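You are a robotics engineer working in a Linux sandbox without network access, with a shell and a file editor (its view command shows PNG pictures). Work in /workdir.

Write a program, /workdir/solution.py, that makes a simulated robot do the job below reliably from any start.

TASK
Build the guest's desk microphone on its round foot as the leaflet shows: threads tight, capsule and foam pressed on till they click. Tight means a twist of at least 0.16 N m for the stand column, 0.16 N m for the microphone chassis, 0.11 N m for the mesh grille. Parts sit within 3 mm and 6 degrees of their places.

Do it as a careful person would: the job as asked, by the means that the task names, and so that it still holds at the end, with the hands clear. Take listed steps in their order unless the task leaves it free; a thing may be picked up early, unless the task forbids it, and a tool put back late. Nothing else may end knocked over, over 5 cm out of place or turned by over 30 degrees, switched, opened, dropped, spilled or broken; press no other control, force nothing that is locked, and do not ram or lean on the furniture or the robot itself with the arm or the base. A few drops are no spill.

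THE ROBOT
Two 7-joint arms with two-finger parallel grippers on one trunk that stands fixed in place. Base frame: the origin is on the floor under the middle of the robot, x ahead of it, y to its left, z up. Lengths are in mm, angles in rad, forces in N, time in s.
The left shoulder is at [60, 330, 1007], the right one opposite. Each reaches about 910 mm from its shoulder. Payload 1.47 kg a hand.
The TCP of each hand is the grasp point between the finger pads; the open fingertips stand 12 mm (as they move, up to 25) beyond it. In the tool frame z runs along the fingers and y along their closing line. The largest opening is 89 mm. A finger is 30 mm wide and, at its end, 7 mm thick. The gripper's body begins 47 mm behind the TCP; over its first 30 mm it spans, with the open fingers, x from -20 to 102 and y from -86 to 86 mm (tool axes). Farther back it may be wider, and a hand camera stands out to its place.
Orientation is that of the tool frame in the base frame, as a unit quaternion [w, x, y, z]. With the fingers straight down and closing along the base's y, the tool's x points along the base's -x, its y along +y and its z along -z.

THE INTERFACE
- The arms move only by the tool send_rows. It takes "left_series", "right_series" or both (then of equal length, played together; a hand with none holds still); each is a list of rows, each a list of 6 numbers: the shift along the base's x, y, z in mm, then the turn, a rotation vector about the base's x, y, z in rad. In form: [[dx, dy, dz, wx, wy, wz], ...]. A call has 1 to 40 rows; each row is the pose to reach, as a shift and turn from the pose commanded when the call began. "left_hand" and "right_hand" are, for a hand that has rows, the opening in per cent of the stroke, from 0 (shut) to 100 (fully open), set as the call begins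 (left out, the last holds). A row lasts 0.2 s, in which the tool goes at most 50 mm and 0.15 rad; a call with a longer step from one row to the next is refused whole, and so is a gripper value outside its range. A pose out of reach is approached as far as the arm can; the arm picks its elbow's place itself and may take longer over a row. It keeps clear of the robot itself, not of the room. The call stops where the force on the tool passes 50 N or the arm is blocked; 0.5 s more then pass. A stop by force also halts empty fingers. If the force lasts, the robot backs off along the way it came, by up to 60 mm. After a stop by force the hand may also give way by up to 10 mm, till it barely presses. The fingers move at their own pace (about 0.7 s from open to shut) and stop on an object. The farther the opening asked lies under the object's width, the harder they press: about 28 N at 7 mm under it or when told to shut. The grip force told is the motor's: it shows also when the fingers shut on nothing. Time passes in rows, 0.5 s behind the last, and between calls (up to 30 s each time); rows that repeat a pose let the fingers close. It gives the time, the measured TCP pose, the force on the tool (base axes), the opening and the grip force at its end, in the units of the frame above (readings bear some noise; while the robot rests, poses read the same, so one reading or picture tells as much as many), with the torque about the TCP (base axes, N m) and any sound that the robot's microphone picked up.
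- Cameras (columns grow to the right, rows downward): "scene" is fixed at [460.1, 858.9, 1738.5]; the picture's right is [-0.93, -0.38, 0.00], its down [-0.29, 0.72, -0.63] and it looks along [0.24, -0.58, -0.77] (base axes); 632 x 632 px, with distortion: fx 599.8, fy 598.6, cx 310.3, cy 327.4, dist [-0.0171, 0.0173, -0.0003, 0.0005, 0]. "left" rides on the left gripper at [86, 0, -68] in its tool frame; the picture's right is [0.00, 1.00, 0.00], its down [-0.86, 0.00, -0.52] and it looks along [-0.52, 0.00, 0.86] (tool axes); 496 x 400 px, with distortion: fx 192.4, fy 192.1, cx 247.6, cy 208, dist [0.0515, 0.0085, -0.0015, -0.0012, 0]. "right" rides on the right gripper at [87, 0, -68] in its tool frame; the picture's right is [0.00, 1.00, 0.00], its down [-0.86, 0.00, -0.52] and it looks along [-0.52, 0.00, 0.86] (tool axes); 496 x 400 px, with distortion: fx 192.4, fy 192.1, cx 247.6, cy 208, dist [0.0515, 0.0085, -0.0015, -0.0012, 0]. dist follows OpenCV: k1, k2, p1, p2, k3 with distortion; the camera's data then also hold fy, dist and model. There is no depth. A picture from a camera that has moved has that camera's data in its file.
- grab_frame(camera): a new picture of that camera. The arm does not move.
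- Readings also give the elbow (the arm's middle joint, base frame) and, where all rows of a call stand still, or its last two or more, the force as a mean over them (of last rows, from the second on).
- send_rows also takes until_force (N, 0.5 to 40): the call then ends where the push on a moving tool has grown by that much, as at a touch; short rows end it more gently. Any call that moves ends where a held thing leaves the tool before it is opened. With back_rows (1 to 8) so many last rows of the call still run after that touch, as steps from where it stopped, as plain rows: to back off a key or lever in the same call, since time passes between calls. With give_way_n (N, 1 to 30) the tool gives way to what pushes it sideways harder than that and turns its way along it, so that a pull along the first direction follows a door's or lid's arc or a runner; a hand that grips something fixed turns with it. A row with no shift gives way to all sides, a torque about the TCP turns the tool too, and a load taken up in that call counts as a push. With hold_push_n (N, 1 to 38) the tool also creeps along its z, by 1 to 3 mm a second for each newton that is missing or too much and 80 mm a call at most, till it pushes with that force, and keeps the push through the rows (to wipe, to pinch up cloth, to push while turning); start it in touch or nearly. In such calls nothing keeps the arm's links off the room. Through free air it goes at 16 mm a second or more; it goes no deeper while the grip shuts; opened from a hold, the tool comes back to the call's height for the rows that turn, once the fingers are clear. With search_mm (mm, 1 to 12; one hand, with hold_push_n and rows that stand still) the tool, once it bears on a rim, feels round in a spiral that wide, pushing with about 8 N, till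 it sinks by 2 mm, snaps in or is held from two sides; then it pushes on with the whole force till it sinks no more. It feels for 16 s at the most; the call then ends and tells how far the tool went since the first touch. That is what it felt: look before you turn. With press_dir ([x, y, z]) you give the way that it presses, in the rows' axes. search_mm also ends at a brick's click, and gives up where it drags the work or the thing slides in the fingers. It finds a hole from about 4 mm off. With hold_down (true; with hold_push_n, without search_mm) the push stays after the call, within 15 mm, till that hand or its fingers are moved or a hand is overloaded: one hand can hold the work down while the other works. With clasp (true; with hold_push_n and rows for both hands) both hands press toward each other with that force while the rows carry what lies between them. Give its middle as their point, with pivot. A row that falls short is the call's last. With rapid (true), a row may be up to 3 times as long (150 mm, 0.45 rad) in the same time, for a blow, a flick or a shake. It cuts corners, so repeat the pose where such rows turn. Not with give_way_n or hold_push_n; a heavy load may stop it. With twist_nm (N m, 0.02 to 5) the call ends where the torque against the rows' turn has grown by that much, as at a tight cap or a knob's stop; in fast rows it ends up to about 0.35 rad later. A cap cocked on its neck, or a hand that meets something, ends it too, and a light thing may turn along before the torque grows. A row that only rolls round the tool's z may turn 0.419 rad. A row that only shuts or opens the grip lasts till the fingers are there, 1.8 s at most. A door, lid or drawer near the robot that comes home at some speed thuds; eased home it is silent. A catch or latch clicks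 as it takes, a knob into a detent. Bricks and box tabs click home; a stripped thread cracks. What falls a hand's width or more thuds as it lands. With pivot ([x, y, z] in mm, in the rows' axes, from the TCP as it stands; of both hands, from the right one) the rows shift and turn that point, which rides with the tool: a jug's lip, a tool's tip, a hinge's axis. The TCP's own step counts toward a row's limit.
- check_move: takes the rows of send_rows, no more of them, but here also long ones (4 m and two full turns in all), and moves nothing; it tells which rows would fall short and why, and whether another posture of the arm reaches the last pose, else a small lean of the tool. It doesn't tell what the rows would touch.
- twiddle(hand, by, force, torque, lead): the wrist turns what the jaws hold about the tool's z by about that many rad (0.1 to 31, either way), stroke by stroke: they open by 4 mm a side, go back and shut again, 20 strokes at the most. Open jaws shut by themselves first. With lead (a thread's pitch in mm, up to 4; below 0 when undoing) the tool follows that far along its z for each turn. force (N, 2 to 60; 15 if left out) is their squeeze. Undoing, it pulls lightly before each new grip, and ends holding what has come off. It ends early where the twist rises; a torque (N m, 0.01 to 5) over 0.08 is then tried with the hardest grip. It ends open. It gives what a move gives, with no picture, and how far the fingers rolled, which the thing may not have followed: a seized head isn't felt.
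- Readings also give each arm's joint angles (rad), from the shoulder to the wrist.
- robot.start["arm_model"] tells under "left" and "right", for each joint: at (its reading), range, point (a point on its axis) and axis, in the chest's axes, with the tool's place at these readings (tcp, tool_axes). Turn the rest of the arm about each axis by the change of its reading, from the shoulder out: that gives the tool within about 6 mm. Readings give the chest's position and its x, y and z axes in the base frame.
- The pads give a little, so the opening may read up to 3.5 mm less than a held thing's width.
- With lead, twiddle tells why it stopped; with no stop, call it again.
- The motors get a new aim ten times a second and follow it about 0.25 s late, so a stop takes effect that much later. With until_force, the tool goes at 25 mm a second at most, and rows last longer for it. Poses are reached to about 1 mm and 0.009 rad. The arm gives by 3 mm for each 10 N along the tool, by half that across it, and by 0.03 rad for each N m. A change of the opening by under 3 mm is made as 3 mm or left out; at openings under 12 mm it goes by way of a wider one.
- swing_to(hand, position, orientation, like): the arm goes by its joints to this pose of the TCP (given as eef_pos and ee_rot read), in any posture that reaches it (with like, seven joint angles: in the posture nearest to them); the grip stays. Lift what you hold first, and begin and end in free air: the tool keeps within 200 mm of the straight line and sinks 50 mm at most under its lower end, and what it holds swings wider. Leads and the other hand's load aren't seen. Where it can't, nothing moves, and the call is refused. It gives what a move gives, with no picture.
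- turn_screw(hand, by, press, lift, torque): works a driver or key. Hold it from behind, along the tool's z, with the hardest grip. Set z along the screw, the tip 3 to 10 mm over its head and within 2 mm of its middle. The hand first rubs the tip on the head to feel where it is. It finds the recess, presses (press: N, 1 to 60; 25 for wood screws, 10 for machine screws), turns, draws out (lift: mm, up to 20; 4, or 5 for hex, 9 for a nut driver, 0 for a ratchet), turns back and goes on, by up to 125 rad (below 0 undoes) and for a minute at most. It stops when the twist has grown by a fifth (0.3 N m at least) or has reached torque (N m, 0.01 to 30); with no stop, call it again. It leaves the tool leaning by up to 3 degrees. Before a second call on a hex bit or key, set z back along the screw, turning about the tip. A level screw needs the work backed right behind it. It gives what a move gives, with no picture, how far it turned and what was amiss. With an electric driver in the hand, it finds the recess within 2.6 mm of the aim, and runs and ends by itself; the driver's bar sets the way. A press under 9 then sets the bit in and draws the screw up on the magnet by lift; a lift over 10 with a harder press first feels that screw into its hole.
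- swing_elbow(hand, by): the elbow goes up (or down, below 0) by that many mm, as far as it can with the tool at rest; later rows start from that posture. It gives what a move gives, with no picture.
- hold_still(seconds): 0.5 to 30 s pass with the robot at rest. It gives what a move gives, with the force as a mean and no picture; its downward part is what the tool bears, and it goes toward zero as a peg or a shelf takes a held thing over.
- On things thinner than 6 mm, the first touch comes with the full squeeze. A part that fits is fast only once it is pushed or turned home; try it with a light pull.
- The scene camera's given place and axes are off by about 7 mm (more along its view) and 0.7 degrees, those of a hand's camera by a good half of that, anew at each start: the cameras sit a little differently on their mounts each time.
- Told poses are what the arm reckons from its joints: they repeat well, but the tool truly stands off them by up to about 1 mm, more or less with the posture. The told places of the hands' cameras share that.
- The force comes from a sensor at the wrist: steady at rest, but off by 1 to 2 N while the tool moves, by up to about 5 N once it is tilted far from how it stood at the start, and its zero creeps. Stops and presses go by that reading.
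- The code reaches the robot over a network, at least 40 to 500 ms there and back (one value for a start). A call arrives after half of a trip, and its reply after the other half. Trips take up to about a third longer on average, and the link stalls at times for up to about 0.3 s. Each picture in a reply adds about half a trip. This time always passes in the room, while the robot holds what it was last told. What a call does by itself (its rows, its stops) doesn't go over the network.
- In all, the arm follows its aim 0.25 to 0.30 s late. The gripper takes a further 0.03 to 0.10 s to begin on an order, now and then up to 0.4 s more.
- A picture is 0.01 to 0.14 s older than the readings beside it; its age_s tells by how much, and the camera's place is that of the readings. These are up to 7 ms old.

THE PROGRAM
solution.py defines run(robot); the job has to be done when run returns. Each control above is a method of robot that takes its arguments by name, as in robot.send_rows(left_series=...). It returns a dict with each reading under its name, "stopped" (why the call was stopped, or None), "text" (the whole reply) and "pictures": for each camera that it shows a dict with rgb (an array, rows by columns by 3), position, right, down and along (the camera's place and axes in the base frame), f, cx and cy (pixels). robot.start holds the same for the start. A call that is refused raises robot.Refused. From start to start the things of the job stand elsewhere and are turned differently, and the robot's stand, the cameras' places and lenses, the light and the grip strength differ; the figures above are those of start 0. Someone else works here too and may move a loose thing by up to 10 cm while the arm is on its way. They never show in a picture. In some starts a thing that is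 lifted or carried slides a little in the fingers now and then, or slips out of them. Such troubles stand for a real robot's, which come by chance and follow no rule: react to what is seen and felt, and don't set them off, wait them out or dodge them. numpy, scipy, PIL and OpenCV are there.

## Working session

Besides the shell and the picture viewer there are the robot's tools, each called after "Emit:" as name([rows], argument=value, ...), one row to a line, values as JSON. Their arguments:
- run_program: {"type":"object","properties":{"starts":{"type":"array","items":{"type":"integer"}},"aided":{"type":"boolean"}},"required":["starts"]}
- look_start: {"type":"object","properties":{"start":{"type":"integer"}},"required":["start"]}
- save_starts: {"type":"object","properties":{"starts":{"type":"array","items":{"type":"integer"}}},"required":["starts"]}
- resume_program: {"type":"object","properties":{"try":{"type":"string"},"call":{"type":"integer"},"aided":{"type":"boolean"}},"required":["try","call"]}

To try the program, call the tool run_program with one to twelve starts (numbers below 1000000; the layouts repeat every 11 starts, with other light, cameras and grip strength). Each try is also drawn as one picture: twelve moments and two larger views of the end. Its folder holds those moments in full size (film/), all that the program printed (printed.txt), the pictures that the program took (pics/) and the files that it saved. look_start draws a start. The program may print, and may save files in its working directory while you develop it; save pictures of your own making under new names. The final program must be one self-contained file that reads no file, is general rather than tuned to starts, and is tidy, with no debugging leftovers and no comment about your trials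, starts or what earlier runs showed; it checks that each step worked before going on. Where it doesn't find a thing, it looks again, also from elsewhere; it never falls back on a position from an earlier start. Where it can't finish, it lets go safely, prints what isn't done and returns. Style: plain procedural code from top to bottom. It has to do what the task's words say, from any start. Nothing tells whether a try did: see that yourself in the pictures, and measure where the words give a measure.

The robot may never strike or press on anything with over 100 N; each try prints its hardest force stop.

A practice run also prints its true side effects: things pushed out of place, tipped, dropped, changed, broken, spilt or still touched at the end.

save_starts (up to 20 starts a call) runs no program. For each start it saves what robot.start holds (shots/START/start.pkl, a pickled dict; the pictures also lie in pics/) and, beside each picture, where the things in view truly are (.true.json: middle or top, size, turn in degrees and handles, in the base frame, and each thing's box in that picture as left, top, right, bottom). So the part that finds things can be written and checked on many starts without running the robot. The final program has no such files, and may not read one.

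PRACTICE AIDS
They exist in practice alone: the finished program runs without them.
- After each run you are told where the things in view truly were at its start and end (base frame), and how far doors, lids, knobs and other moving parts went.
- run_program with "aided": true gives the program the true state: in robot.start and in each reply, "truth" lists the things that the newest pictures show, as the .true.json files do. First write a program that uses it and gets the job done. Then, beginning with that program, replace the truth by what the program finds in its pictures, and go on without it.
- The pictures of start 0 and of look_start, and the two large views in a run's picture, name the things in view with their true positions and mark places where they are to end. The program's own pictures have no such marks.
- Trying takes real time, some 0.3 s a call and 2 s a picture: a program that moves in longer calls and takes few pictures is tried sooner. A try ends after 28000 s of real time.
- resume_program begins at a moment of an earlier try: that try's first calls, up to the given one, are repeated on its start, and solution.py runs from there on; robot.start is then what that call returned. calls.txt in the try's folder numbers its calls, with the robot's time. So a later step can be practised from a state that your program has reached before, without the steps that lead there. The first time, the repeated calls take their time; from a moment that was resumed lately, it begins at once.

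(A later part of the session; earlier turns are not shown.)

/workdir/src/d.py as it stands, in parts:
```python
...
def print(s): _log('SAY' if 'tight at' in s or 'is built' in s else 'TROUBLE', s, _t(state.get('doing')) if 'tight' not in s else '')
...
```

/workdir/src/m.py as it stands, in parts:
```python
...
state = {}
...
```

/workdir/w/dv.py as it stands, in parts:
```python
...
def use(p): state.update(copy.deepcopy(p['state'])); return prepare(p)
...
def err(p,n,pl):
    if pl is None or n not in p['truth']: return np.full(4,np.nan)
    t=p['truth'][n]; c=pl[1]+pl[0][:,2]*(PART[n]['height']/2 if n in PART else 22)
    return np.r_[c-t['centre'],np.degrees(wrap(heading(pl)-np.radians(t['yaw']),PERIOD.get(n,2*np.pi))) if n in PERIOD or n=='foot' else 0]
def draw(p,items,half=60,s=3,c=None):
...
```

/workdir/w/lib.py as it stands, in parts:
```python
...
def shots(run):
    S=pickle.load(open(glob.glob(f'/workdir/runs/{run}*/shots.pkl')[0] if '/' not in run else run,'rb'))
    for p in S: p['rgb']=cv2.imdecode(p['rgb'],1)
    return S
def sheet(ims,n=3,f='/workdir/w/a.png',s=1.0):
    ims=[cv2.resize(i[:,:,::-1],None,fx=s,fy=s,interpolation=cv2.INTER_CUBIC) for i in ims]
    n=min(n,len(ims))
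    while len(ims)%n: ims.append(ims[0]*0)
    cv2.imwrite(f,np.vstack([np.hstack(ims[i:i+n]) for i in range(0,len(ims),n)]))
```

```bash
cd /workdir; for s in 48 49; do echo == $s; awk '/===== foam/{p=1} p' runs/024_start$s/log.txt | head -22 | cut -c1-260; done
```

```text
== 48
 383   581 ===== foam
 384   581    . approach/travel/move r 16 [ 679.7 -421.7  871.5] F [-0.1  0.2  0.3] 0.0 w 81.9 q [-0.6  1.2 -0.6] <foam 92 -400 z754 y-88 t0>  
 385   586 find foam [55] 0.65 [0.2 0.8 0.  0. ] 
 386   586    . approach/travel/move r 2 [ 708.5 -450.7  846.5] F [-0.4  0.6  0.5] -0.02 w 82.5 q [-0.7  1.2 -0.7] <foam 92 -400 z754 y-88 t0>  
 387   587 find foam [55, 56] 0.69 [0.3 1.1 0.1 0. ] 
 388   587    . fit_part/pick_up/move r 1 [ 711.3 -449.6  837.8] F [0.  0.4 0.5] 0.01 w 82.5 q [-0.7  1.2 -0.7] <foam 92 -400 z754 y-88 t0>  
 389   589    . pick_up/descend/move r 9 [ 710.8 -450.   794.8] F [-0.1  0.1  0.2] -0.01 w 81.9 q [-0.7  1.2 -0.6] <foam 92 -400 z754 y-88 t0>  
 390   591    . pick_up/take_hold/grip r 1 [ 711.  -449.8  795.3] F [-0.5  0.3 -0.1] -0.01 w 56.4 q [-0.7  1.2 -0.6] <foam 93 -399 z754 y-88 t0>  
 390   593 hold foam 56.4 [ 0.8 -0. ] [ 0.2  0.  41.2] [-0.9  0.3  0.1  0. ]
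 391   593    . fit_part/pick_up/nudge r 5 [ 711.2 -449.5  803.4] F [-0.5  0.6  0.3] 0.0 w 56.4 q [-0.7  1.2 -0.6] <foam 92 -399 z762 y-88 t0>  ['stopped in row 1 (right hand): the held thing left the tool; the commanded pose is now the measured one']
 391   594 TROUBLE The foam: it slipped out of the fingers. <foam 92 -399 z762 y-88 t0>
 392   594    . fit/free_hand/nudge r 5 [ 710.8 -448.8  863.3] F [-0.4  0.   0.2] 0.02 w 56.4 q [-0.7  1.3 -0.7] <foam 92 -398 z822 y-88 t0>  
 393   595    . withdraw/travel/move r 9 [ 430.  -330.6  999.5] F [-0.4  0.   0.2] 0.0 w 56.4 q [ 0.7  1.2 -0.6] <foam -186 -280 z951 y-134 t12>  
 394   598    . find_again/unfold/move r 2 [ 430.5 -330.7 1060.3] F [-0.3  0.1  0.4] -0.01 w 88.4 q [ 0.5  1.5 -0.5] <foam -136 -440 z-11 y-161 t89>  ['heard: thud']
 395   599    . fit/find_again/unfold r 0 [ 499.8 -370.  1059.4] F [-0.4  0.1  0.3] -0.02 w 88.4 q [ 0.4  1.  -0.4] <foam -131 -438 z-13 y-161 t89>  
 396   600    . find_again/overview/move r 2 [ 500.4 -380.  1035.5] F [-0.3  0.5  0.3] -0.04 w 88.4 q [ 0.6  0.7 -0.6] <foam -130 -438 z-13 y-161 t89>  
 398   601    . find_again/overview/move r 5 [ 399.9 -249.9 1034.7] F [-0.4  0.   0. ] 0.01 w 88.4 q [ 0.8  0.7 -0.3] <foam -129 -438 z-13 y-161 t89>  
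 400   603    . find_again/overview/move r 5 [ 590.  -269.  1036.3] F [-0.3  0.6  0.5] -0.02 w 88.4 q [ 0.5  0.7 -0.2] <foam -129 -438 z-13 y-161 t89>  
 402   605    . find_again/overview/move r 5 [ 559.9  -81.1 1033.6] F [-0.3  0.   0.3] -0.01 w 88.4 q [0.5 0.7 0.1] <foam -129 -438 z-13 y-161 t89>  
 403   607 find foam [57, 58, 59, 60] 0.0 [nan nan nan nan] BAD
 403   607 find foam [57, 58, 59, 60] 0.01 [369.9 -54.3 748.    0. ] BAD
 404   607    . find_again/travel/move r 6 [ 618.9  -50.8 1035.8] F [-0.5 -0.2  0.6] -0.01 w 81.6 q [ 0.6  1.6 -0.3] <foam -129 -438 z-13 y-161 t89>  
== 49
 389   652 ===== foam
 390   652    . approach/travel/move r 17 [ 705.9 -369.5  871. ] F [-0.2  0.   0. ] -0.01 w 82.0 q [-0.8  1.3 -2.1] <foam 144 -388 z754 y-93 t0>  
 391   658 find foam [56] 0.65 [ 0.4 -0.4  0.   0. ] 
 392   658    . approach/travel/move r 2 [ 732.2 -339.8  846.2] F [-0.2  0.3 -0.3] -0.01 w 82.0 q [-0.8  1.3 -2.1] <foam 144 -388 z754 y-93 t0>  
 393   660 find foam [56, 57] 0.67 [ 0.1 -0.5  0.2  0. ] 
 394   660    . fit_part/pick_up/move r 1 [ 735.2 -339.3  838. ] F [ 0.1  0.1 -0.1] -0.01 w 82.0 q [-0.8  1.3 -2.1] <foam 144 -388 z754 y-93 t0>  
 395   662    . pick_up/descend/move r 9 [ 735.1 -339.9  794.8] F [ 0.   0.1 -0.3] 0.0 w 82.0 q [-0.9  1.3 -2. ] <foam 144 -388 z754 y-93 t0>  
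 396   664    . pick_up/take_hold/grip r 1 [ 735.2 -340.   795.2] F [-0.2  0.2  0. ] 0.0 w 56.4 q [-0.9  1.3 -2. ] <foam 143 -388 z754 y-93 t0>  
 396   665 hold foam 56.4 [ 2.4 -0. ] [ 0.4  0.  41. ] [ 0.9 -0.8  0.2  0. ]
 397   665    . fit_part/pick_up/nudge r 5 [ 735.3 -339.6  826.9] F [-0.1  0.3 -0.1] -0.01 w 56.0 q [-0.8  1.3 -2.1] <foam 144 -388 z767 y-93 t0>  ['stopped in row 4 (right hand): the held thing left the tool; the commanded pose is now the measured one']
 397   667 TROUBLE The foam: it slipped out of the fingers. <foam 144 -388 z767 y-93 t0>
 398   667    . fit/free_hand/nudge r 5 [ 735.4 -338.8  886.9] F [-0.2 -0.1 -0.4] -0.01 w 56.0 q [-0.8  1.4 -2.1] <foam 144 -387 z827 y-93 t0>  
 399   668    . withdraw/travel/move r 18 [ 430.  -330.2  999.8] F [-0.2  0.  -0.1] -0.02 w 56.0 q [ 0.7  1.2 -0.6] <foam -153 -379 z933 y129 t12>  
 400   673    . find_again/unfold/move r 2 [ 430.3 -331.  1060. ] F [-0.1  0.1 -0.5] -0.02 w 88.8 q [ 0.5  1.5 -0.5] <foam -224 -184 z-5 y130 t44>  ['heard: thud, thud']
 401   674    . fit/find_again/unfold r 0 [ 500.7 -370.3 1059.7] F [-0.3  0.3 -0.3] -0.01 w 88.8 q [ 0.4  1.  -0.4] <foam -232 -159 z0 y124 t0>  
 402   676    . find_again/overview/move r 2 [ 499.5 -379.8 1035.6] F [-0.4 -0.1 -0.4] 0.01 w 88.8 q [ 0.6  0.7 -0.6] <foam -232 -159 z0 y124 t0>  
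 404   677    . find_again/overview/move r 5 [ 399.3 -250.6 1034. ] F [-0.5 -0.3 -0.7] 0.03 w 88.8 q [ 0.9  0.7 -0.3] <foam -232 -159 z0 y124 t0>  
 406   679    . find_again/overview/move r 5 [ 591.6 -269.3 1036.1] F [-0.5  0.3 -0.4] -0.02 w 88.8 q [ 0.5  0.7 -0.2] <foam -232 -159 z0 y124 t0>  
 408   681    . find_again/overview/move r 5 [ 558.9  -79.9 1034.8] F [-0.3 -0.3 -0.8] 0.01 w 88.8 q [0.5 0.7 0.1] <foam -232 -159 z0 y124 t0>  
 409   684 find foam [58, 59, 60, 61] 0.0 [nan nan nan nan] BAD
 409   684 find foam [58, 59, 60, 61] 0.01 [ 464.4 -334.7  750.     0. ] BAD
 410   684    . find_again/travel/move r 7 [ 590.6   47.9 1034.7] F [-0.3  0.   0.3] -0.02 w 81.6 q [ 0.7  1.7 -0.2] <foam -232 -159 z0 y124 t0>  
```

```bash
cd /workdir; grep -hE "SAY|lean|seated" runs/024_start45/log.txt runs/024_start46/log.txt | cut -c1-130; grep -hE " lean|plug " runs/024_start{45,47,50}/log.txt | cut -c1-150
```

```text
  67   147 seated 22 [-0.4 -0.  60.5] <ring 1 0 z770 y-28 t0> False
 139   246 SAY The column is tight at 0.29 N m. 
 142   249 seated 27 [-0.2 -0.  35.9] <column 0 0 z780 y-140 t0> False
 159   283 seated 31 [-1.2  0.5 59.1] <cube 1 0 z780 y-89 t0> False
 179   319 seated 35 [-1.1  2.6 44.3] <mount 1 0 z842 y-88 t0> False
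 256   433 SAY The chassis is tight at 0.32 N m. 
 259   435 seated 39 [-1.6  0.6 40.5] <chassis 0 0 z850 y-90 t0> False
 279   471 seated 43 [ 0.4  0.  27.9] <board 1 0 z876 y-90 t0> False
 299   505 seated 47 [-1.5 -0.  53.5] <sleeve 0 1 z870 y-95 t0> False
 324   542 seated 51 [-1.2  0.  40.9] <capsule 0 0 z932 y-91 t0> True
 386   638 SAY The grille is tight at 0.20 N m. 
 389   640 seated 56 [-2.3 -0.  43.2] <grille 0 0 z934 y-107 t0> False
 440   709 seated 62 [-1.3 -0.  49.2] <foam 0 0 z940 y-90 t0> True
 473   780 lean 68 0.46 <screen -4 -60 z769 y-90 t2>
 475   784 SAY The microphone is built. <screen -4 -60 z769 y-90 t2>
  59   139 seated 21 [-0.2 -0.  60.2] <ring 0 0 z770 y-24 t0> False
 133   257 SAY The column is tight at 0.25 N m. 
 136   261 seated 27 [ 0.2 -0.  35.8] <column 0 0 z780 y-126 t0> False
 156   303 seated 31 [-1.6 -0.6 59.6] <cube 1 1 z780 y-90 t0> False
 173   340 seated 35 [-1.4  2.9 44.1] <mount 0 0 z842 y-87 t0> False
 244   464 SAY The chassis is tight at 0.33 N m. 
 247   467 seated 39 [-0.2  0.7 42.6] <chassis 0 0 z850 y-89 t0> False
 277   519 seated 45 [-0.1 -0.  28.3] <board 0 1 z876 y-89 t0> False
 295   553 seated 49 [ 0.1  0.  52.9] <sleeve 0 1 z870 y-94 t0> False
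 320   596 seated 53 [ 0.5  0.  50.4] <capsule 0 0 z932 y-94 t0> True
 381   704 SAY The grille is tight at 0.21 N m. 
 384   707 seated 57 [-1.  -0.  41.1] <grille 0 0 z934 y-112 t0> False
 462   819 seated 63 [-0.1  0.  46.8] <foam 0 0 z940 y-91 t0> True
 489   878 lean 69 3.65 <screen 0 -63 z770 y-90 t2>
 498   894 lean 70 4.56 <screen 0 -64 z770 y-90 t2>
 507   911 lean 71 -3.19 <screen -1 -57 z770 y-90 t2>
 516   929 lean 72 -1.82 <screen 0 -58 z770 y-90 t1>
 518   933 SAY The microphone is built. <screen 0 -58 z770 y-90 t1>
 461   762 plug [-84.1  -0.3 202.4] [ 0.1 -0.9 38.3] [-0.1 -0.2] [ 0.8 -1.3 -0.7 -0.3]
 473   780 lean 68 0.46 <screen -4 -60 z769 y-90 t2>
 431   668 plug [-83.6   0.7 200.2] [-0.9 -1.7 39.3] [-0.3 -0.3] [-1.3  0.5  0.3  0.4]
 443   684 lean 64 -1.82 <screen 0 -58 z770 y-90 t1>
 442   698 plug [-82.8  -0.7 200.3] [ 0.2 -1.6 40.7] [-0.4 -0.3] [-0.  -0.9  1.7 -1. ]
 452   713 lean 66 0.46 <screen 0 -60 z770 y-90 t0>
```

```bash
cd /workdir; awk '/===== foam/{p=1} /===== screen/{p=0} p' runs/024_start46/log.txt | sed 's/ q \[[^]]*\]//; s/fit_part\///' | cut -c1-190 | sed -n 8,95p
```

```text
 391   720    . pick_up/take_hold/grip r 1 [ 625.8 -381.   794.8] F [-0.1 -0.3 -0.4] -0.02 w 56.2 <foam 6 -382 z754 y-94 t0>  
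 391   722 hold foam 56.2 [ 2.4 -0. ] [ 0.3  0.  40.8] [-0.3  0.2 -0.   0. ]
 392   722    . pick_up/nudge r 5 [ 625.6 -380.9  843. ] F [-0.3 -1.  -1.4] -0.03 w 56.2 <foam 6 -382 z802 y-94 t0>  
 393   723    . bring_over/travel/move r 29 [ 619.5    2.3 1040.2] F [-0.1 -0.4 -0.9] -0.03 w 56.2 <foam 0 1 z1000 y-94 t0>  
 394   730 held 60 [-1.8 -0.  41.8] [ 0.8 -0.9 -1.6  0. ]
 394   730 work [60] [619.7   2.2 750. ] [-0.3  1.2 -0.  -0.4]
 395   730    . bring_over/move r 1 [ 618.8    2.8 1042.3] F [-0.2 -0.2 -0.6] -0.03 w 56.2 <foam -1 1 z1002 y-94 t0>  
 396   732    . lower/move r 3 [ 618.5    4.3 1030.1] F [-0.4 -0.4 -0.9] -0.02 w 55.8 <foam -2 3 z986 y-93 t0>  
 397   734    . lower/settle/nudge r 1 [ 618.1    3.3 1029.9] F [-0.3 -0.9 -0.6] -0.03 w 55.8 <foam -2 2 z986 y-93 t0>  
 398   735    . lower/nudge r 11 [ 617.6    3.2 1020.8] F [-0.3 -0.6 -0.5] -0.02 w 58.5 <foam -2 2 z973 y-94 t8>  ['stopped in row 5 (right hand): the force']
 399   737 held 61 [-1.9 -0.  41.6] [ 1.  -1.   0.2  0. ]
 400   737    . lower/nudge r 1 [ 617.7    3.  1025.7] F [-0.1 -0.7 -0.9] -0.03 w 58.5 <foam -2 2 z978 y-94 t8>  
 401   738    . lower/settle/nudge r 1 [ 618.7    3.5 1026.3] F [ 0.4 -0.5 -0.5] -0.02 w 58.5 <foam -1 2 z979 y-94 t8>  
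 402   740    . lower/nudge r 10 [ 618.9    3.6 1022.9] F [-0.2 -0.5 -1. ] -0.03 w 58.5 <foam -1 2 z979 y-92 t4>  ['stopped in row 3 (right hand): the force']
 403   741 held 62 [-1.3 -0.  41. ] [ 0.9 -0.3 -0.1  0. ]
 404   741    . lower/nudge r 1 [ 619.     3.6 1027.9] F [-0.3 -0.1 -0.9] -0.03 w 58.5 <foam -1 2 z984 y-92 t4>  
 405   743    . lower/settle/nudge r 1 [ 617.7    3.5 1028.1] F [-0.9 -0.2 -0.7] -0.03 w 58.5 <foam -3 2 z984 y-92 t4>  
 406   744    . lower/nudge r 11 [ 617.9    3.  1006.2] F [ 0.1 -1.  -1.2] -0.02 w 58.5 <foam -2 2 z960 y-93 t7>  ['stopped in row 8 (right hand): the force']
 407   747    . lower/nudge r 1 [ 617.6    3.4 1012.8] F [ 0.  -1.  -0.2] -0.04 w 58.5 <foam -2 2 z967 y-93 t7>  
 408   748    . lower/settle/nudge r 1 [ 617.5    3.2 1012.1] F [-0.2 -0.5 -0.5] -0.03 w 58.5 <foam -2 2 z966 y-93 t7>  
 409   749    . lower/nudge r 7 [ 618.2    2.8 1005.3] F [-0.1 -1.1 -1.5] -0.02 w 58.5 <foam -2 1 z960 y-93 t7>  ['stopped in row 4 (right hand): the force']
 410   751    . lower/nudge r 1 [ 617.5    3.  1012. ] F [ 0.5 -1.2 -0.3] -0.02 w 58.5 <foam -2 2 z966 y-93 t7>  
 411   752    . lower/settle/nudge r 1 [ 618.     2.8 1011.4] F [-0.5 -0.2 -0.9] -0.02 w 58.5 <foam -2 1 z966 y-93 t7>  
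 412   753    . lower/settle/nudge r 1 [ 618.     2.7 1011.6] F [-0.8  0.1 -1.1] -0.02 w 58.5 <foam -2 1 z966 y-93 t7>  
 413   754    . lower/settle/nudge r 1 [ 618.3    2.6 1011.5] F [-1.9  1.  -0.8] -0.02 w 58.5 <foam -2 1 z966 y-93 t6>  
 414   756    . lower/nudge r 7 [ 619.2    1.9 1001. ] F [-0.2 -0.5 -0.7] -0.02 w 58.1 <foam -1 1 z957 y-92 t4>  ['stopped in row 6 (right hand): the force']
 415   758    . lower/nudge r 1 [ 619.2    1.7 1005.6] F [-0.3 -0.5 -0.8] -0.03 w 58.1 <foam -1 1 z962 y-92 t4>  
 416   759    . lower/settle/nudge r 1 [ 619.2    1.7 1005.6] F [-0.3 -0.4 -0.8] -0.02 w 58.1 <foam -1 1 z962 y-92 t4>  
 417   760    . lower/settle/nudge r 1 [ 619.1    2.3 1005.7] F [-0.1 -1.4 -0.2] -0.02 w 58.1 <foam -1 1 z962 y-92 t4>  
 418   761    . lower/nudge r 5 [619.4   1.6 996.4] F [ 0.9 -1.7 -1.2] -0.02 w 58.1 <foam -1 0 z953 y-92 t4>  ['stopped in row 5 (right hand): the force']
 419   763    . lower/nudge r 1 [ 618.9    2.1 1002.7] F [ 0.8 -1.9 -0.6] -0.03 w 58.1 <foam -1 1 z959 y-92 t4>  
 420   764    . lower/settle/nudge r 1 [ 619.4    2.4 1002.4] F [-0.7 -3.7 -0.3] -0.03 w 58.5 <foam -1 1 z959 y-92 t4>  
 421   765    . lower/settle/nudge r 1 [ 619.5    2.3 1002.3] F [-0.5 -3.5 -0.2] -0.02 w 58.5 <foam -1 1 z959 y-92 t4>  
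 422   767    . lower/settle/nudge r 1 [ 619.7    2.4 1002.1] F [-2.5 -5.4  0.3] -0.03 w 58.5 <foam 0 1 z958 y-92 t4>  
 423   768    . lower/nudge r 4 [619.6   2.6 999.9] F [-0.8 -4.7 -1.6] -0.02 w 58.5 <foam -1 1 z956 y-92 t5>  ['stopped in row 3 (right hand): the force']
 424   769    . lower/nudge r 1 [ 619.4    2.8 1004.4] F [-0.4 -4.3 -1.9] -0.02 w 58.5 <foam -1 1 z960 y-92 t5>  
 425   770    . lower/settle/nudge r 1 [ 619.9    3.6 1005. ] F [-1.3 -5.7 -2. ] -0.03 w 58.5 <foam 0 2 z961 y-92 t5>  
 426   772    . lower/settle/nudge r 1 [ 619.8    3.5 1005.2] F [-1.5 -5.6 -1.7] -0.02 w 58.5 <foam 0 2 z961 y-92 t5>  
 427   773    . lower/settle/nudge r 1 [ 619.6    3.7 1005.4] F [-0.7 -5.8 -0.8] 0.0 w 58.5 <foam -1 2 z961 y-92 t5>  
 428   774    . lower/nudge r 5 [ 618.7    3.5 1004.3] F [-1.1 -1.  -1.7] -0.02 w 58.5 <foam -1 2 z960 y-92 t6>  ['stopped in row 3 (right hand): the force']
 429   775    . lower/nudge r 1 [ 619.     3.6 1010.5] F [ 0.1 -0.2 -0.8] -0.03 w 58.5 <foam -1 2 z967 y-91 t5>  
 430   776    . lower/settle/nudge r 1 [ 618.1    4.1 1010.2] F [ 1.2 -1.2 -1. ] -0.01 w 58.5 <foam -2 2 z965 y-92 t6>  
 431   778    . lower/settle/nudge r 1 [ 617.6    4.4 1010.2] F [ 1.7 -1.8 -0.6] -0.01 w 58.5 <foam -2 3 z965 y-92 t7>  
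 432   779    . lower/settle/nudge r 1 [ 617.5    4.8 1009.9] F [ 1.  -3.2 -0.4] -0.03 w 58.5 <foam -2 3 z964 y-92 t8>  
 433   780    . lower/nudge r 6 [ 616.5    5.1 1007.9] F [ 0.4 -1.4 -0.9] -0.01 w 58.1 <foam -3 3 z961 y-93 t10>  ['stopped in row 3 (right hand): the force']
 434   781    . lower/nudge r 1 [ 616.7    5.6 1013.6] F [-0.1 -1.5 -0.8] -0.04 w 58.1 <foam -3 3 z967 y-93 t10>  
 435   782    . lower/settle/nudge r 1 [ 616.4    4.7 1013.5] F [-1.1  0.7 -1.4] -0.03 w 58.1 <foam -3 3 z967 y-93 t10>  
 436   784    . lower/settle/nudge r 1 [ 616.4    4.5 1013.8] F [-1.8  1.3 -1.3] -0.02 w 58.1 <foam -3 3 z967 y-93 t10>  
 437   785    . lower/settle/nudge r 1 [ 616.5    4.4 1013.8] F [-1.5  1.3 -0.9] -0.02 w 58.5 <foam -3 2 z968 y-92 t9>  
 438   786    . lower/nudge r 7 [ 617.7    3.5 1003.3] F [ 0.5 -0.1 -2.8] -0.02 w 58.5 <foam -2 2 z959 y-92 t7>  ['stopped in row 5 (right hand): the force']
 439   788    . lower/nudge r 1 [ 617.1    3.6 1010.6] F [ 0.9 -0.6 -1. ] -0.01 w 58.5 <foam -3 2 z966 y-92 t7>  
 440   789    . lower/settle/nudge r 1 [ 616.9    3.1 1010.5] F [ 1.9  0.9 -1.3] 0.0 w 58.5 <foam -3 1 z966 y-92 t7>  
 441   790    . lower/settle/nudge r 1 [ 616.9    3.1 1010.6] F [ 1.9  1.1 -1.1] -0.01 w 58.5 <foam -3 1 z966 y-92 t7>  
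 442   791    . lower/settle/nudge r 1 [ 616.9    3.  1010.6] F [ 2.2  1.5 -1.1] -0.01 w 58.5 <foam -3 1 z966 y-92 t7>  
 443   792    . lower/nudge r 6 [ 617.3    2.8 1004.5] F [ 2.2  2.  -2.4] 0.0 w 58.5 <foam -2 1 z960 y-92 t7>  ['stopped in row 4 (right hand): the force']
 444   794    . lower/nudge r 1 [ 616.9    3.  1008.9] F [ 2.2  1.8 -3.2] -0.01 w 58.5 <foam -3 1 z965 y-91 t7>  
 445   795    . lower/settle/nudge r 1 [ 616.7    2.7 1009.8] F [ 2.9  3.5 -1.8] -0.01 w 58.5 <foam -3 1 z965 y-91 t7>  
 446   797    . lower/settle/nudge r 1 [ 616.8    2.6 1010.1] F [ 1.9  3.8 -2.4] 0.0 w 58.5 <foam -3 1 z966 y-91 t7>  
 447   798    . lower/settle/nudge r 1 [ 616.9    2.5 1010.3] F [ 0.7  4.6 -2.5] 0.0 w 58.5 <foam -3 1 z966 y-91 t7>  
 448   799    . lower/nudge r 6 [ 617.6    2.2 1007.2] F [ 1.4  2.6 -3. ] -0.02 w 58.5 <foam -2 1 z964 y-91 t6>  ['stopped in row 3 (right hand): the force']
 449   800    . lower/nudge r 1 [ 617.3    1.6 1012. ] F [ 1.7  4.  -2.9] -0.02 w 58.5 <foam -2 0 z969 y-91 t5>  
 450   801    . lower/settle/nudge r 1 [ 617.7    1.8 1012.5] F [-0.2  3.9 -3.1] 0.0 w 58.5 <foam -2 0 z969 y-91 t5>  
 451   802    . lower/settle/nudge r 1 [ 618.4    1.6 1012.7] F [-0.9  3.2 -2.2] 0.0 w 58.5 <foam -2 0 z970 y-91 t4>  
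 452   804    . lower/settle/nudge r 1 [ 618.7    1.3 1012.7] F [-1.1  3.  -2.2] 0.0 w 58.5 <foam -1 0 z971 y-91 t4>  
 453   805    . lower/nudge r 7 [ 620.1   -0.3 1000.9] F [-0.3  0.9 -1.4] -0.02 w 58.5 <foam 0 -1 z961 y-91 t0>  ['stopped in row 6 (right hand): the force']
 454   807    . lower/nudge r 1 [ 620.2   -0.4 1005.3] F [ 0.3  2.4 -1.6] -0.03 w 58.5 <foam 0 -1 z966 y-91 t0>  
 455   808    . lower/settle/nudge r 1 [ 621.1    0.1 1006.8] F [-0.2 -0.2 -0.5] -0.03 w 58.5 <foam 0 -1 z967 y-91 t0>  
 456   809    . lower/settle/nudge r 1 [ 620.3    0.8 1006.6] F [-0.1 -0.6 -0.8] -0.03 w 58.5 <foam 0 0 z967 y-91 t0>  
 457   810    . lower/settle/nudge r 1 [ 620.3    0.8 1006.6] F [-0.3 -0.5 -0.7] -0.02 w 58.5 <foam 0 0 z967 y-91 t0>  
 458   811    . lower/nudge r 5 [620.2   1.4 986.3] F [-0.2 -0.5 -0.3] -0.02 w 58.5 <foam 0 0 z946 y-91 t0>  
 459   813    . lower/nudge r 7 [620.5   0.6 979.4] F [-1.1 -1.9 -1.5] -0.02 w 58.5 <foam 0 0 z940 y-91 t0>  ['heard: snap', 'stopped in row 7 (right hand): the force']
 459   816 lowered [ 1.8 -2.8 -1.6] <foam 0 0 z940 y-91 t0> True
 460   816    . let_go/grip r 1 [620.3   2.1 980.7] F [-0.3 -0.6 -0.4] -0.03 w 81.5 <foam 0 0 z940 y-91 t0>  
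 461   817    . fit/nudge r 4 [ 620.2    2.1 1029. ] F [ 0.  -0.7 -0.4] -0.03 w 81.5 <foam 0 0 z940 y-91 t0>  
 462   819 work [63] [619.7   2.2 750. ] [-0.3  1.2 -0.  -0.5]
 462   819 seated 63 [-0.1  0.  46.8] <foam 0 0 z940 y-91 t0> True
 463   819    . withdraw/travel/move r 25 [ 430.2 -331.4 1000.5] F [-0.3 -0.6 -0.3] -0.01 w 81.5 <foam 0 0 z940 y-91 t0>  
```

```bash
cd /workdir; awk '/ plug /{p=1} p' runs/024_start45/log.txt | sed 's/ q \[[^]]*\]//; s/fit_part\///' | cut -c1-190 | head -22
```

```text
 461   762 plug [-84.1  -0.3 202.4] [ 0.1 -0.9 38.3] [-0.1 -0.2] [ 0.8 -1.3 -0.7 -0.3]
 462   762    . fit_screen/plug_in/move l 2 [ 655.3  -12.1 1020.8] F [ 0.2  0.9 -0.1] -0.06 w 9.3 <screen -2 -59 z803 y-90 t0>  
 463   765    . plug_in/lower/move l 2 [ 655.2  -12.2 1015.4] F [ 0.3  0.7 -0.2] -0.04 w 9.3 <screen -1 -59 z797 y-90 t1>  
 464   766    . lower/settle/nudge l 1 [ 655.2  -12.3 1015.4] F [ 0.1  0.7 -0.4] -0.04 w 9.3 <screen -1 -59 z797 y-90 t1>  
 465   767    . lower/settle/nudge l 1 [ 655.2  -12.3 1015.4] F [ 0.2  0.6 -0.1] -0.03 w 9.3 <screen -1 -59 z797 y-90 t1>  
 466   768    . lower/settle/nudge l 1 [ 655.2  -12.3 1015.4] F [0.1 0.6 0.1] -0.04 w 9.3 <screen -1 -59 z797 y-90 t1>  
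 467   769    . plug_in/lower/nudge l 6 [655.3 -13.  993.5] F [-0.2  0.8 -0.3] -0.05 w 9.3 <screen -1 -60 z775 y-90 t0>  
 468   771    . plug_in/lower/nudge l 7 [654.8 -12.9 987.8] F [0.1 0.5 0.5] -0.03 w 9.3 <screen -1 -60 z770 y-90 t0>  ['stopped in row 6 (left hand): the force ']
 468   773 lowered [ 0.3 -1.1 -0.9] <screen -1 -60 z770 y-90 t0> True
 469   773    . fit/fit_screen l 6 [654.8 -12.9 987.8] F [0.2 0.7 0.3] -0.04 w 12.9 <screen -4 -60 z769 y-90 t2>  
 470   775    . fit_screen/let_go/grip l 1 [654.8 -12.9 987.8] F [0.2 0.8 0.3] -0.05 w 16.8 <screen -4 -60 z769 y-90 t2>  
 471   776    . fit_screen/look_at_screen/nudge l 5 [ 628.3  -12.9 1041.6] F [0.  1.  0.1] -0.07 w 16.8 <screen -4 -60 z769 y-90 t2>  
 472   778    . fit_screen/look_at_screen/nudge l 5 [ 568.1  -12.4 1011.6] F [0.2 0.8 0.4] -0.05 w 16.8 <screen -4 -60 z769 y-90 t2>  
 473   780 lean 68 0.46 <screen -4 -60 z769 y-90 t2>
 475   780    . withdraw/travel/move l 10 [ 430.7  329.8 1000.5] F [0.  0.5 0. ] -0.02 w 16.8 <screen -4 -60 z769 y-90 t2>  
 475   784 SAY The microphone is built. <screen -4 -60 z769 y-90 t2>
 476   784    . free_hand/nudge l 2 [ 430.8  329.8 1030.2] F [0.5 0.7 0. ] -0.02 w 16.8 <screen -4 -60 z769 y-90 t2>  
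 477   785    . withdraw/travel/move l 1 [430.2 329.3 999.3] F [0.  0.5 0.6] -0.02 w 16.8 <screen -4 -60 z769 y-90 t2>  
 478   786    . free_hand/nudge r 5 [573.1 -92.8 911.1] F [ 1.1 -0.3 -0.3] 0.08 w 58.5 <screen -4 -60 z769 y-90 t2>  
 479   788    . withdraw/travel/move r 8 [ 430.9 -329.9  998.6] F [ 0.5 -0.5  1. ] 0.0 w 57.9 <screen -4 -60 z769 y-90 t2>  
 479   791 end <foot 669 48 z750 y-90 t0> <ring 0 0 z770 y-29 t0> <column 0 0 z780 y-140 t0> <cube 0 0 z780 y-89 t0> <mount 0 0 z842 y-91 t0> <chassis 0 0 z850 y-90 t0> <board -1 0 z876 y-90
```

```bash
cd /workdir; cat > w/hx.py <<'E'
import sys,glob,re,collections
import numpy as np
D=collections.defaultdict(list)
for pre in sys.argv[1:]:
  for f in sorted(glob.glob('runs/%s*/log.txt'%pre)):
    L=open(f).read().split('\n'); cur=None
    for l in L:
        m=re.match(r' *\d+ +\d+ hold (\w+) \S+ \[.*?\] \[(.*?)\]',l)
        if m: cur=dict(n=m[1],h=np.fromstring(m[2],sep=' '),d=None,p=0,r=f.split('/')[1][-2:]); continue
        if not cur: continue
        m=re.match(r' *\d+ +\d+ held \d+ \[(.*?)\]',l)
        if m and not cur['p']: cur['d']=np.fromstring(m[1],sep=' ')-cur['h']
        if 'lower/nudge' in l and 'stopped' in l: cur['p']+=1
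        if ' lowered ' in l:
            if cur['d'] is not None: D[cur['n']].append(cur)
            cur=None
for n,v in D.items():
    print(n,' '.join('%s:%.1f%s'%(c['r'],c['d'][0],'(%d)'%c['p'] if c['p']>1 else '') for c in v))
E
python3 w/hx.py 017 019 024
```

```text
ring 24:-2.1(6) 27:0.0(4) 33:-0.3 34:-0.3 35:0.0 36:-0.4 37:-0.3 38:-1.3 39:-0.8 40:-0.4 41:-1.1(4) 42:-0.1 43:-0.4 44:-0.2(2) 45:-0.2 46:-0.3 47:-0.4 48:-0.9 49:0.0 50:0.0(2)
column 24:0.0 27:0.2 33:-0.2 34:-0.6 35:-0.2 36:-0.1 37:0.0 38:-0.3 39:0.1 40:0.0 41:0.1 42:0.0 43:0.1 44:0.2 45:-1.8(2) 46:0.0(3) 47:0.2 48:0.1 49:-0.8 50:-0.1
cube 24:-0.3 27:-0.4 33:-0.9 34:-1.0 35:0.0 36:-0.8 37:-0.4 38:-0.1 39:-0.4 40:-0.2 41:-0.2 42:-0.1 43:0.2 44:-1.1 45:0.3 46:-0.3 47:-0.4 48:-0.4 49:-0.5 50:-0.1
mount 24:-0.1 27:-0.1 33:-0.7 34:0.6 35:-0.2(2) 36:0.0 37:-0.1 38:0.2 39:0.1 40:0.5 41:-0.5 42:-0.1 43:0.0(2) 44:0.0 45:0.3 46:0.1 47:-0.6 48:0.1 49:0.2 50:0.0
chassis 24:-1.6(4) 27:-0.8 33:-1.3(4) 34:-1.5 35:-1.3 36:-0.7 37:0.2 38:0.1 40:-1.3 41:-0.3 42:-0.1 43:-0.1 44:-0.9(2) 45:-0.1 46:0.0 47:0.0 48:0.1 49:-1.1 50:-0.1
board 24:0.0(12) 27:0.0 33:0.0(2) 34:0.0(2) 35:0.0(3) 36:0.0 37:0.0 38:0.0 40:0.0(7) 41:0.0 42:0.0 43:0.0 44:0.0 45:0.0 46:0.0(2) 47:0.0 48:0.0 49:0.0 50:0.0
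sleeve 24:0.5(3) 27:-0.4 33:0.4 34:-0.1 35:0.3 36:-0.5 37:0.5 38:-0.1 40:0.6 41:0.6 42:-0.4 43:-0.3 44:-0.7 45:0.3 46:0.2 47:0.2 48:-0.2 49:0.2 50:0.0(2)
capsule 24:0.3 27:0.4 33:-0.1 34:0.1 35:0.2 36:0.2 38:-0.2 40:0.0 43:0.0 44:0.1 45:-0.1 46:-0.6 47:0.1 48:0.1 49:-0.2 50:0.1
grille 24:-0.6 27:-1.3 33:-0.5 34:-0.9 35:-1.4 36:-2.4 38:-0.4 40:-0.6 43:-1.5 44:-0.5 45:-3.7 46:-1.3 47:-1.2 48:-2.3 49:-0.9 50:-3.3
foam 24:-1.8 27:0.2 33:-1.3 34:-1.4(4) 35:-1.4(2) 36:-2.0 38:-1.0 40:0.1 43:-2.5 44:-1.6(14) 45:-2.3(6) 46:-2.1(14) 47:-0.5 50:-0.4
```

```bash
cd /workdir; cat w/dv.py; cat w/lib.py | head -60; cat w/x6.py | head -70; grep -il foam runs/01[2-4]*/printed.txt
```

```text
from lib import *
import sys, time, copy
np.set_printoptions(precision=2,suppress=True,linewidth=200)
for f in ('m','v','f','s'): exec(open(f'/workdir/src/{f}.py').read())
OLD=['015_start24']+[f'016_start{i}' for i in (22,23,25,26,27,28,29,30,31,32)]
def runs(*pre): return [os.path.basename(d) for p in pre for d in sorted(glob.glob(f'/workdir/runs/{p}*')) if os.path.exists(d+'/shots.pkl')]
def reset(): state.update(mount={h:np.zeros(6) for h in SIDE},white={h:np.ones(3) for h in SIDE},trays={},foot=None,loose={},built=[],held=None,far=2000.,spin={})
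reset()
def use(p): state.update(copy.deepcopy(p['state'])); return prepare(p)
def tplace(p,n):
    t=p['truth'][n]; return standing(*t['centre'][:2],np.radians(t['yaw']),t['foot_top_z'][0])
def err(p,n,pl):
    if pl is None or n not in p['truth']: return np.full(4,np.nan)
    t=p['truth'][n]; c=pl[1]+pl[0][:,2]*(PART[n]['height']/2 if n in PART else 22)
    return np.r_[c-t['centre'],np.degrees(wrap(heading(pl)-np.radians(t['yaw']),PERIOD.get(n,2*np.pi))) if n in PERIOD or n=='foot' else 0]
def draw(p,items,half=60,s=3,c=None):
    P=[project(p,edges(p,SHAPE[n] if isinstance(n,str) else n,pl)[0]@pl[0].T+pl[1]) for n,pl in items if pl]
    if c is None: c=((P[0].min(0)+P[0].max(0))/2) if len(P[0]) else np.array([248,200])
    M=np.array([[s,0,-(c[0]-half)*s],[0,s,-(c[1]-half)*s]],float)
    im=cv2.warpAffine(p['rgb'],M,(int(2*half*s),int(2*half*s)),flags=cv2.INTER_CUBIC)
    for q in np.vstack(P):
        u,v=np.round(M@[*q,1]).astype(int)
        if 0<=u<im.shape[1] and 0<=v<im.shape[0]: im[v:v+2,u:u+2]=(255,0,255)
    return im
import numpy as np, cv2, pickle, json, glob, os
from scipy.spatial.transform import Rotation as Rot
def K(p): return np.array([[p['f'],0,p['cx']],[0,p.get('fy',p['f']),p['cy']],[0,0,1.]])
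def Rc(p): return np.array([p['right'],p['down'],p['along']],float)
def proj(p,X):
    X=np.atleast_2d(np.asarray(X,float)); c=(X-np.asarray(p['position']))@Rc(p).T
    x=c[:,0]/c[:,2]; y=c[:,1]/c[:,2]; k1,k2,p1,p2,k3=p['dist']; r=x*x+y*y
    s=1+k1*r+k2*r*r+k3*r**3
    u=x*s+2*p1*x*y+p2*(r+2*x*x); v=y*s+p1*(r+2*y*y)+2*p2*x*y
    return np.c_[u*p['f']+p['cx'],v*p['fy']+p['cy']]
def ray(p,uv):
    uv=np.asarray(uv,float).reshape(-1,1,2)
    n=cv2.undistortPointsIter(uv,K(p),np.asarray(p['dist'],float),None,None,(3,50,1e-9)).reshape(-1,2)
    d=np.c_[n,np.ones(len(n))]@Rc(p); return d/np.linalg.norm(d,axis=1,keepdims=True)
def onz(p,uv,z):
    d=ray(p,uv); o=np.asarray(p['position'],float); return o+d*((z-o[2])/d[:,2])[:,None]
def tri(obs):
    A=np.zeros((3,3));b=np.zeros(3)
    for p,uv in obs:
        d=ray(p,uv)[0]; M=np.eye(3)-np.outer(d,d); A+=M; b+=M@np.asarray(p['position'])
    return np.linalg.solve(A,b)
def start(i): return pickle.load(open(f'/workdir/shots/{i}/start.pkl','rb'))
def loadpic(f):
    p=json.load(open(f[:-4]+'.json')); p['rgb']=cv2.imread(f)[:,:,::-1].copy()
    for k in ('position','right','down','along','dist'): p[k]=np.array(p[k],float)
    return p
def shots(run):
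    S=pickle.load(open(glob.glob(f'/workdir/runs/{run}*/shots.pkl')[0] if '/' not in run else run,'rb'))
    for p in S: p['rgb']=cv2.imdecode(p['rgb'],1)
    return S
def sheet(ims,n=3,f='/workdir/w/a.png',s=1.0):
    ims=[cv2.resize(i[:,:,::-1],None,fx=s,fy=s,interpolation=cv2.INTER_CUBIC) for i in ims]
    n=min(n,len(ims))
    while len(ims)%n: ims.append(ims[0]*0)
    cv2.imwrite(f,np.vstack([np.hstack(ims[i:i+n]) for i in range(0,len(ims),n)]))
def bear(hand, zero, push):
    for _ in range(6):
        miss = push - (state['reply'][hand + '_ft_force'][2] - zero)
        if abs(miss) < 2: break
        nudge(hand, -miss / 2.5 * UP)
CFG = {}
def screw_down(hand, name):
    ahead = outward(hand, seat(name)[1])
    if abs(pose(hand)[4]) > .03:
        _log('NOTE pitched'); let_go(hand); move(hand, np.r_[seat(name)[1][:2], PART[name]['touch'] + PART[name]['grip'], pose(hand)[3], 0]); regrip(hand, name, 0)
    def room(needed):
        if pose(hand)[3] - needed < ahead - 2.6:
            regrip(hand, name, np.pi if name == 'chassis' else ahead + 2.2 - pose(hand)[3])
        return pose(hand)[3] - ahead + 2.6
    below = dict(column='foot', chassis='column', grille='chassis')[name]
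    rel = lambda: TR[below]['yaw'] - TR[name]['yaw']
    r0, b0, m0 = rel(), TR[below]['yaw'], TR[dict(column='ring', chassis='mount', grille='sleeve')[name]]['yaw']
    left = THREAD_TURN - .25
    while left > .05:
        stroke = min(left, room(min(left, 1)))
        roll(hand, -stroke, .2 * stroke); left -= stroke
    room(2)
    grip(hand, PART[name]['held'] + 10); [grip(hand, None) for _ in range(2)]; fz = state['reply'][hand + '_ft_force'][2]
    grip(hand, 0); bear(hand, fz, CFG['p'] if name == 'column' else CFG['q'])
    lim = .25 if name == 'column' else .42
    felt = [0.] * 8; o = []
    st = lambda: '%d:%d' % (wrap(rel() - r0, 360), 100 * state['reply'][hand + '_torque'][2])
    ex = lambda: '(%d,%d)' % (b0 - TR[below]['yaw'], m0 - TR[dict(column='ring', chassis='mount', grille='sleeve')[name]]['yaw'])
    for k in range(50):
        roll(hand, -.08 if max(felt[-2:]) < .05 else -.03); felt.append(state['reply'][hand + '_torque'][2])
        o.append(st() + (ex() if k % 3 == 2 and name != 'column' else ''))
        if np.mean(felt[-2:]) > lim: break
    _log('NOTE', name, *o, ex(), state['reply'][hand + '_ft_force'], state['reply'][hand + '_torque'])
    if name == 'column':
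        for k, p in enumerate((CFG['p'], CFG['p'])):
            regrip(hand, name, ahead + 1.5 - k * .8 - pose(hand)[3]); bear(hand, fz, p); o = []
            for j in range(3):
                roll(hand, -.2, step=.03)
                o.append(st())
            _log('NOTE round', k, *o, ex(), state['reply'][hand + '_ft_force'], state['reply'][hand + '_torque'], tcp(hand))
            bear(hand, fz, 0)
    grip(hand, PART[name]['clear'])
def build():
    for hand in SIDE: unfold(hand)
    views = {'left': survey('left')}; withdraw('left'); views['right'] = survey('right')
    CFG['p'], CFG['q'] = {569: (14, 3), 534: (18, 3), 576: (14, 8), 635: (0, 0), 614: (8, 0)}[int(round(TR['ring']['centre'][0]))]
    _log('NOTE', CFG)
    draw_foot_near('right'); calibrate('right'); withdraw('right'); calibrate('left')
    for hand in SIDE: map_parts(hand, views[hand])
    for name in 'ring column mount chassis'.split():
        if name == 'chassis': withdraw('left')
        for _ in range(2):
            try: fit_part(PART[name]['hand'], name); state['built'].append(name); break
            except Trouble as e: _log('NOTE', e); recover(PART[name]['hand'], name)
```

```bash
cd /workdir/w; cat > t20.py <<'E'
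from dv import *
ims=[]
for r in ['024_start45','024_start46','024_start50']:
    S=shots(r)
    for n in 'grille','foam':
        p=[q for q in S if q['tag']=='bring_over' and q['state']['held']['name']==n][0]; use(p)
        turn,o=state['held']['place']; pl=(p['axes']@turn,p['tcp']+p['axes']@o)
        print(r,n,err(p,n,pl))
        ims.append(draw(p,[(n,pl)],90,2.5))
sheet(ims[::2]+ims[1::2],3)
E
python3 t20.py
```

```text
024_start45 grille [-2.21  0.9  -0.13  0.  ]
024_start45 foam [ 0.43 -0.3   0.16  0.  ]
024_start46 grille [-0.36  1.44  0.85  0.  ]
024_start46 foam [-0.67  0.49 -0.64  0.  ]
024_start50 grille [ 2.06 -0.42  0.34  0.  ]
024_start50 foam [-0.17 -0.05 -0.23  0.  ]
```

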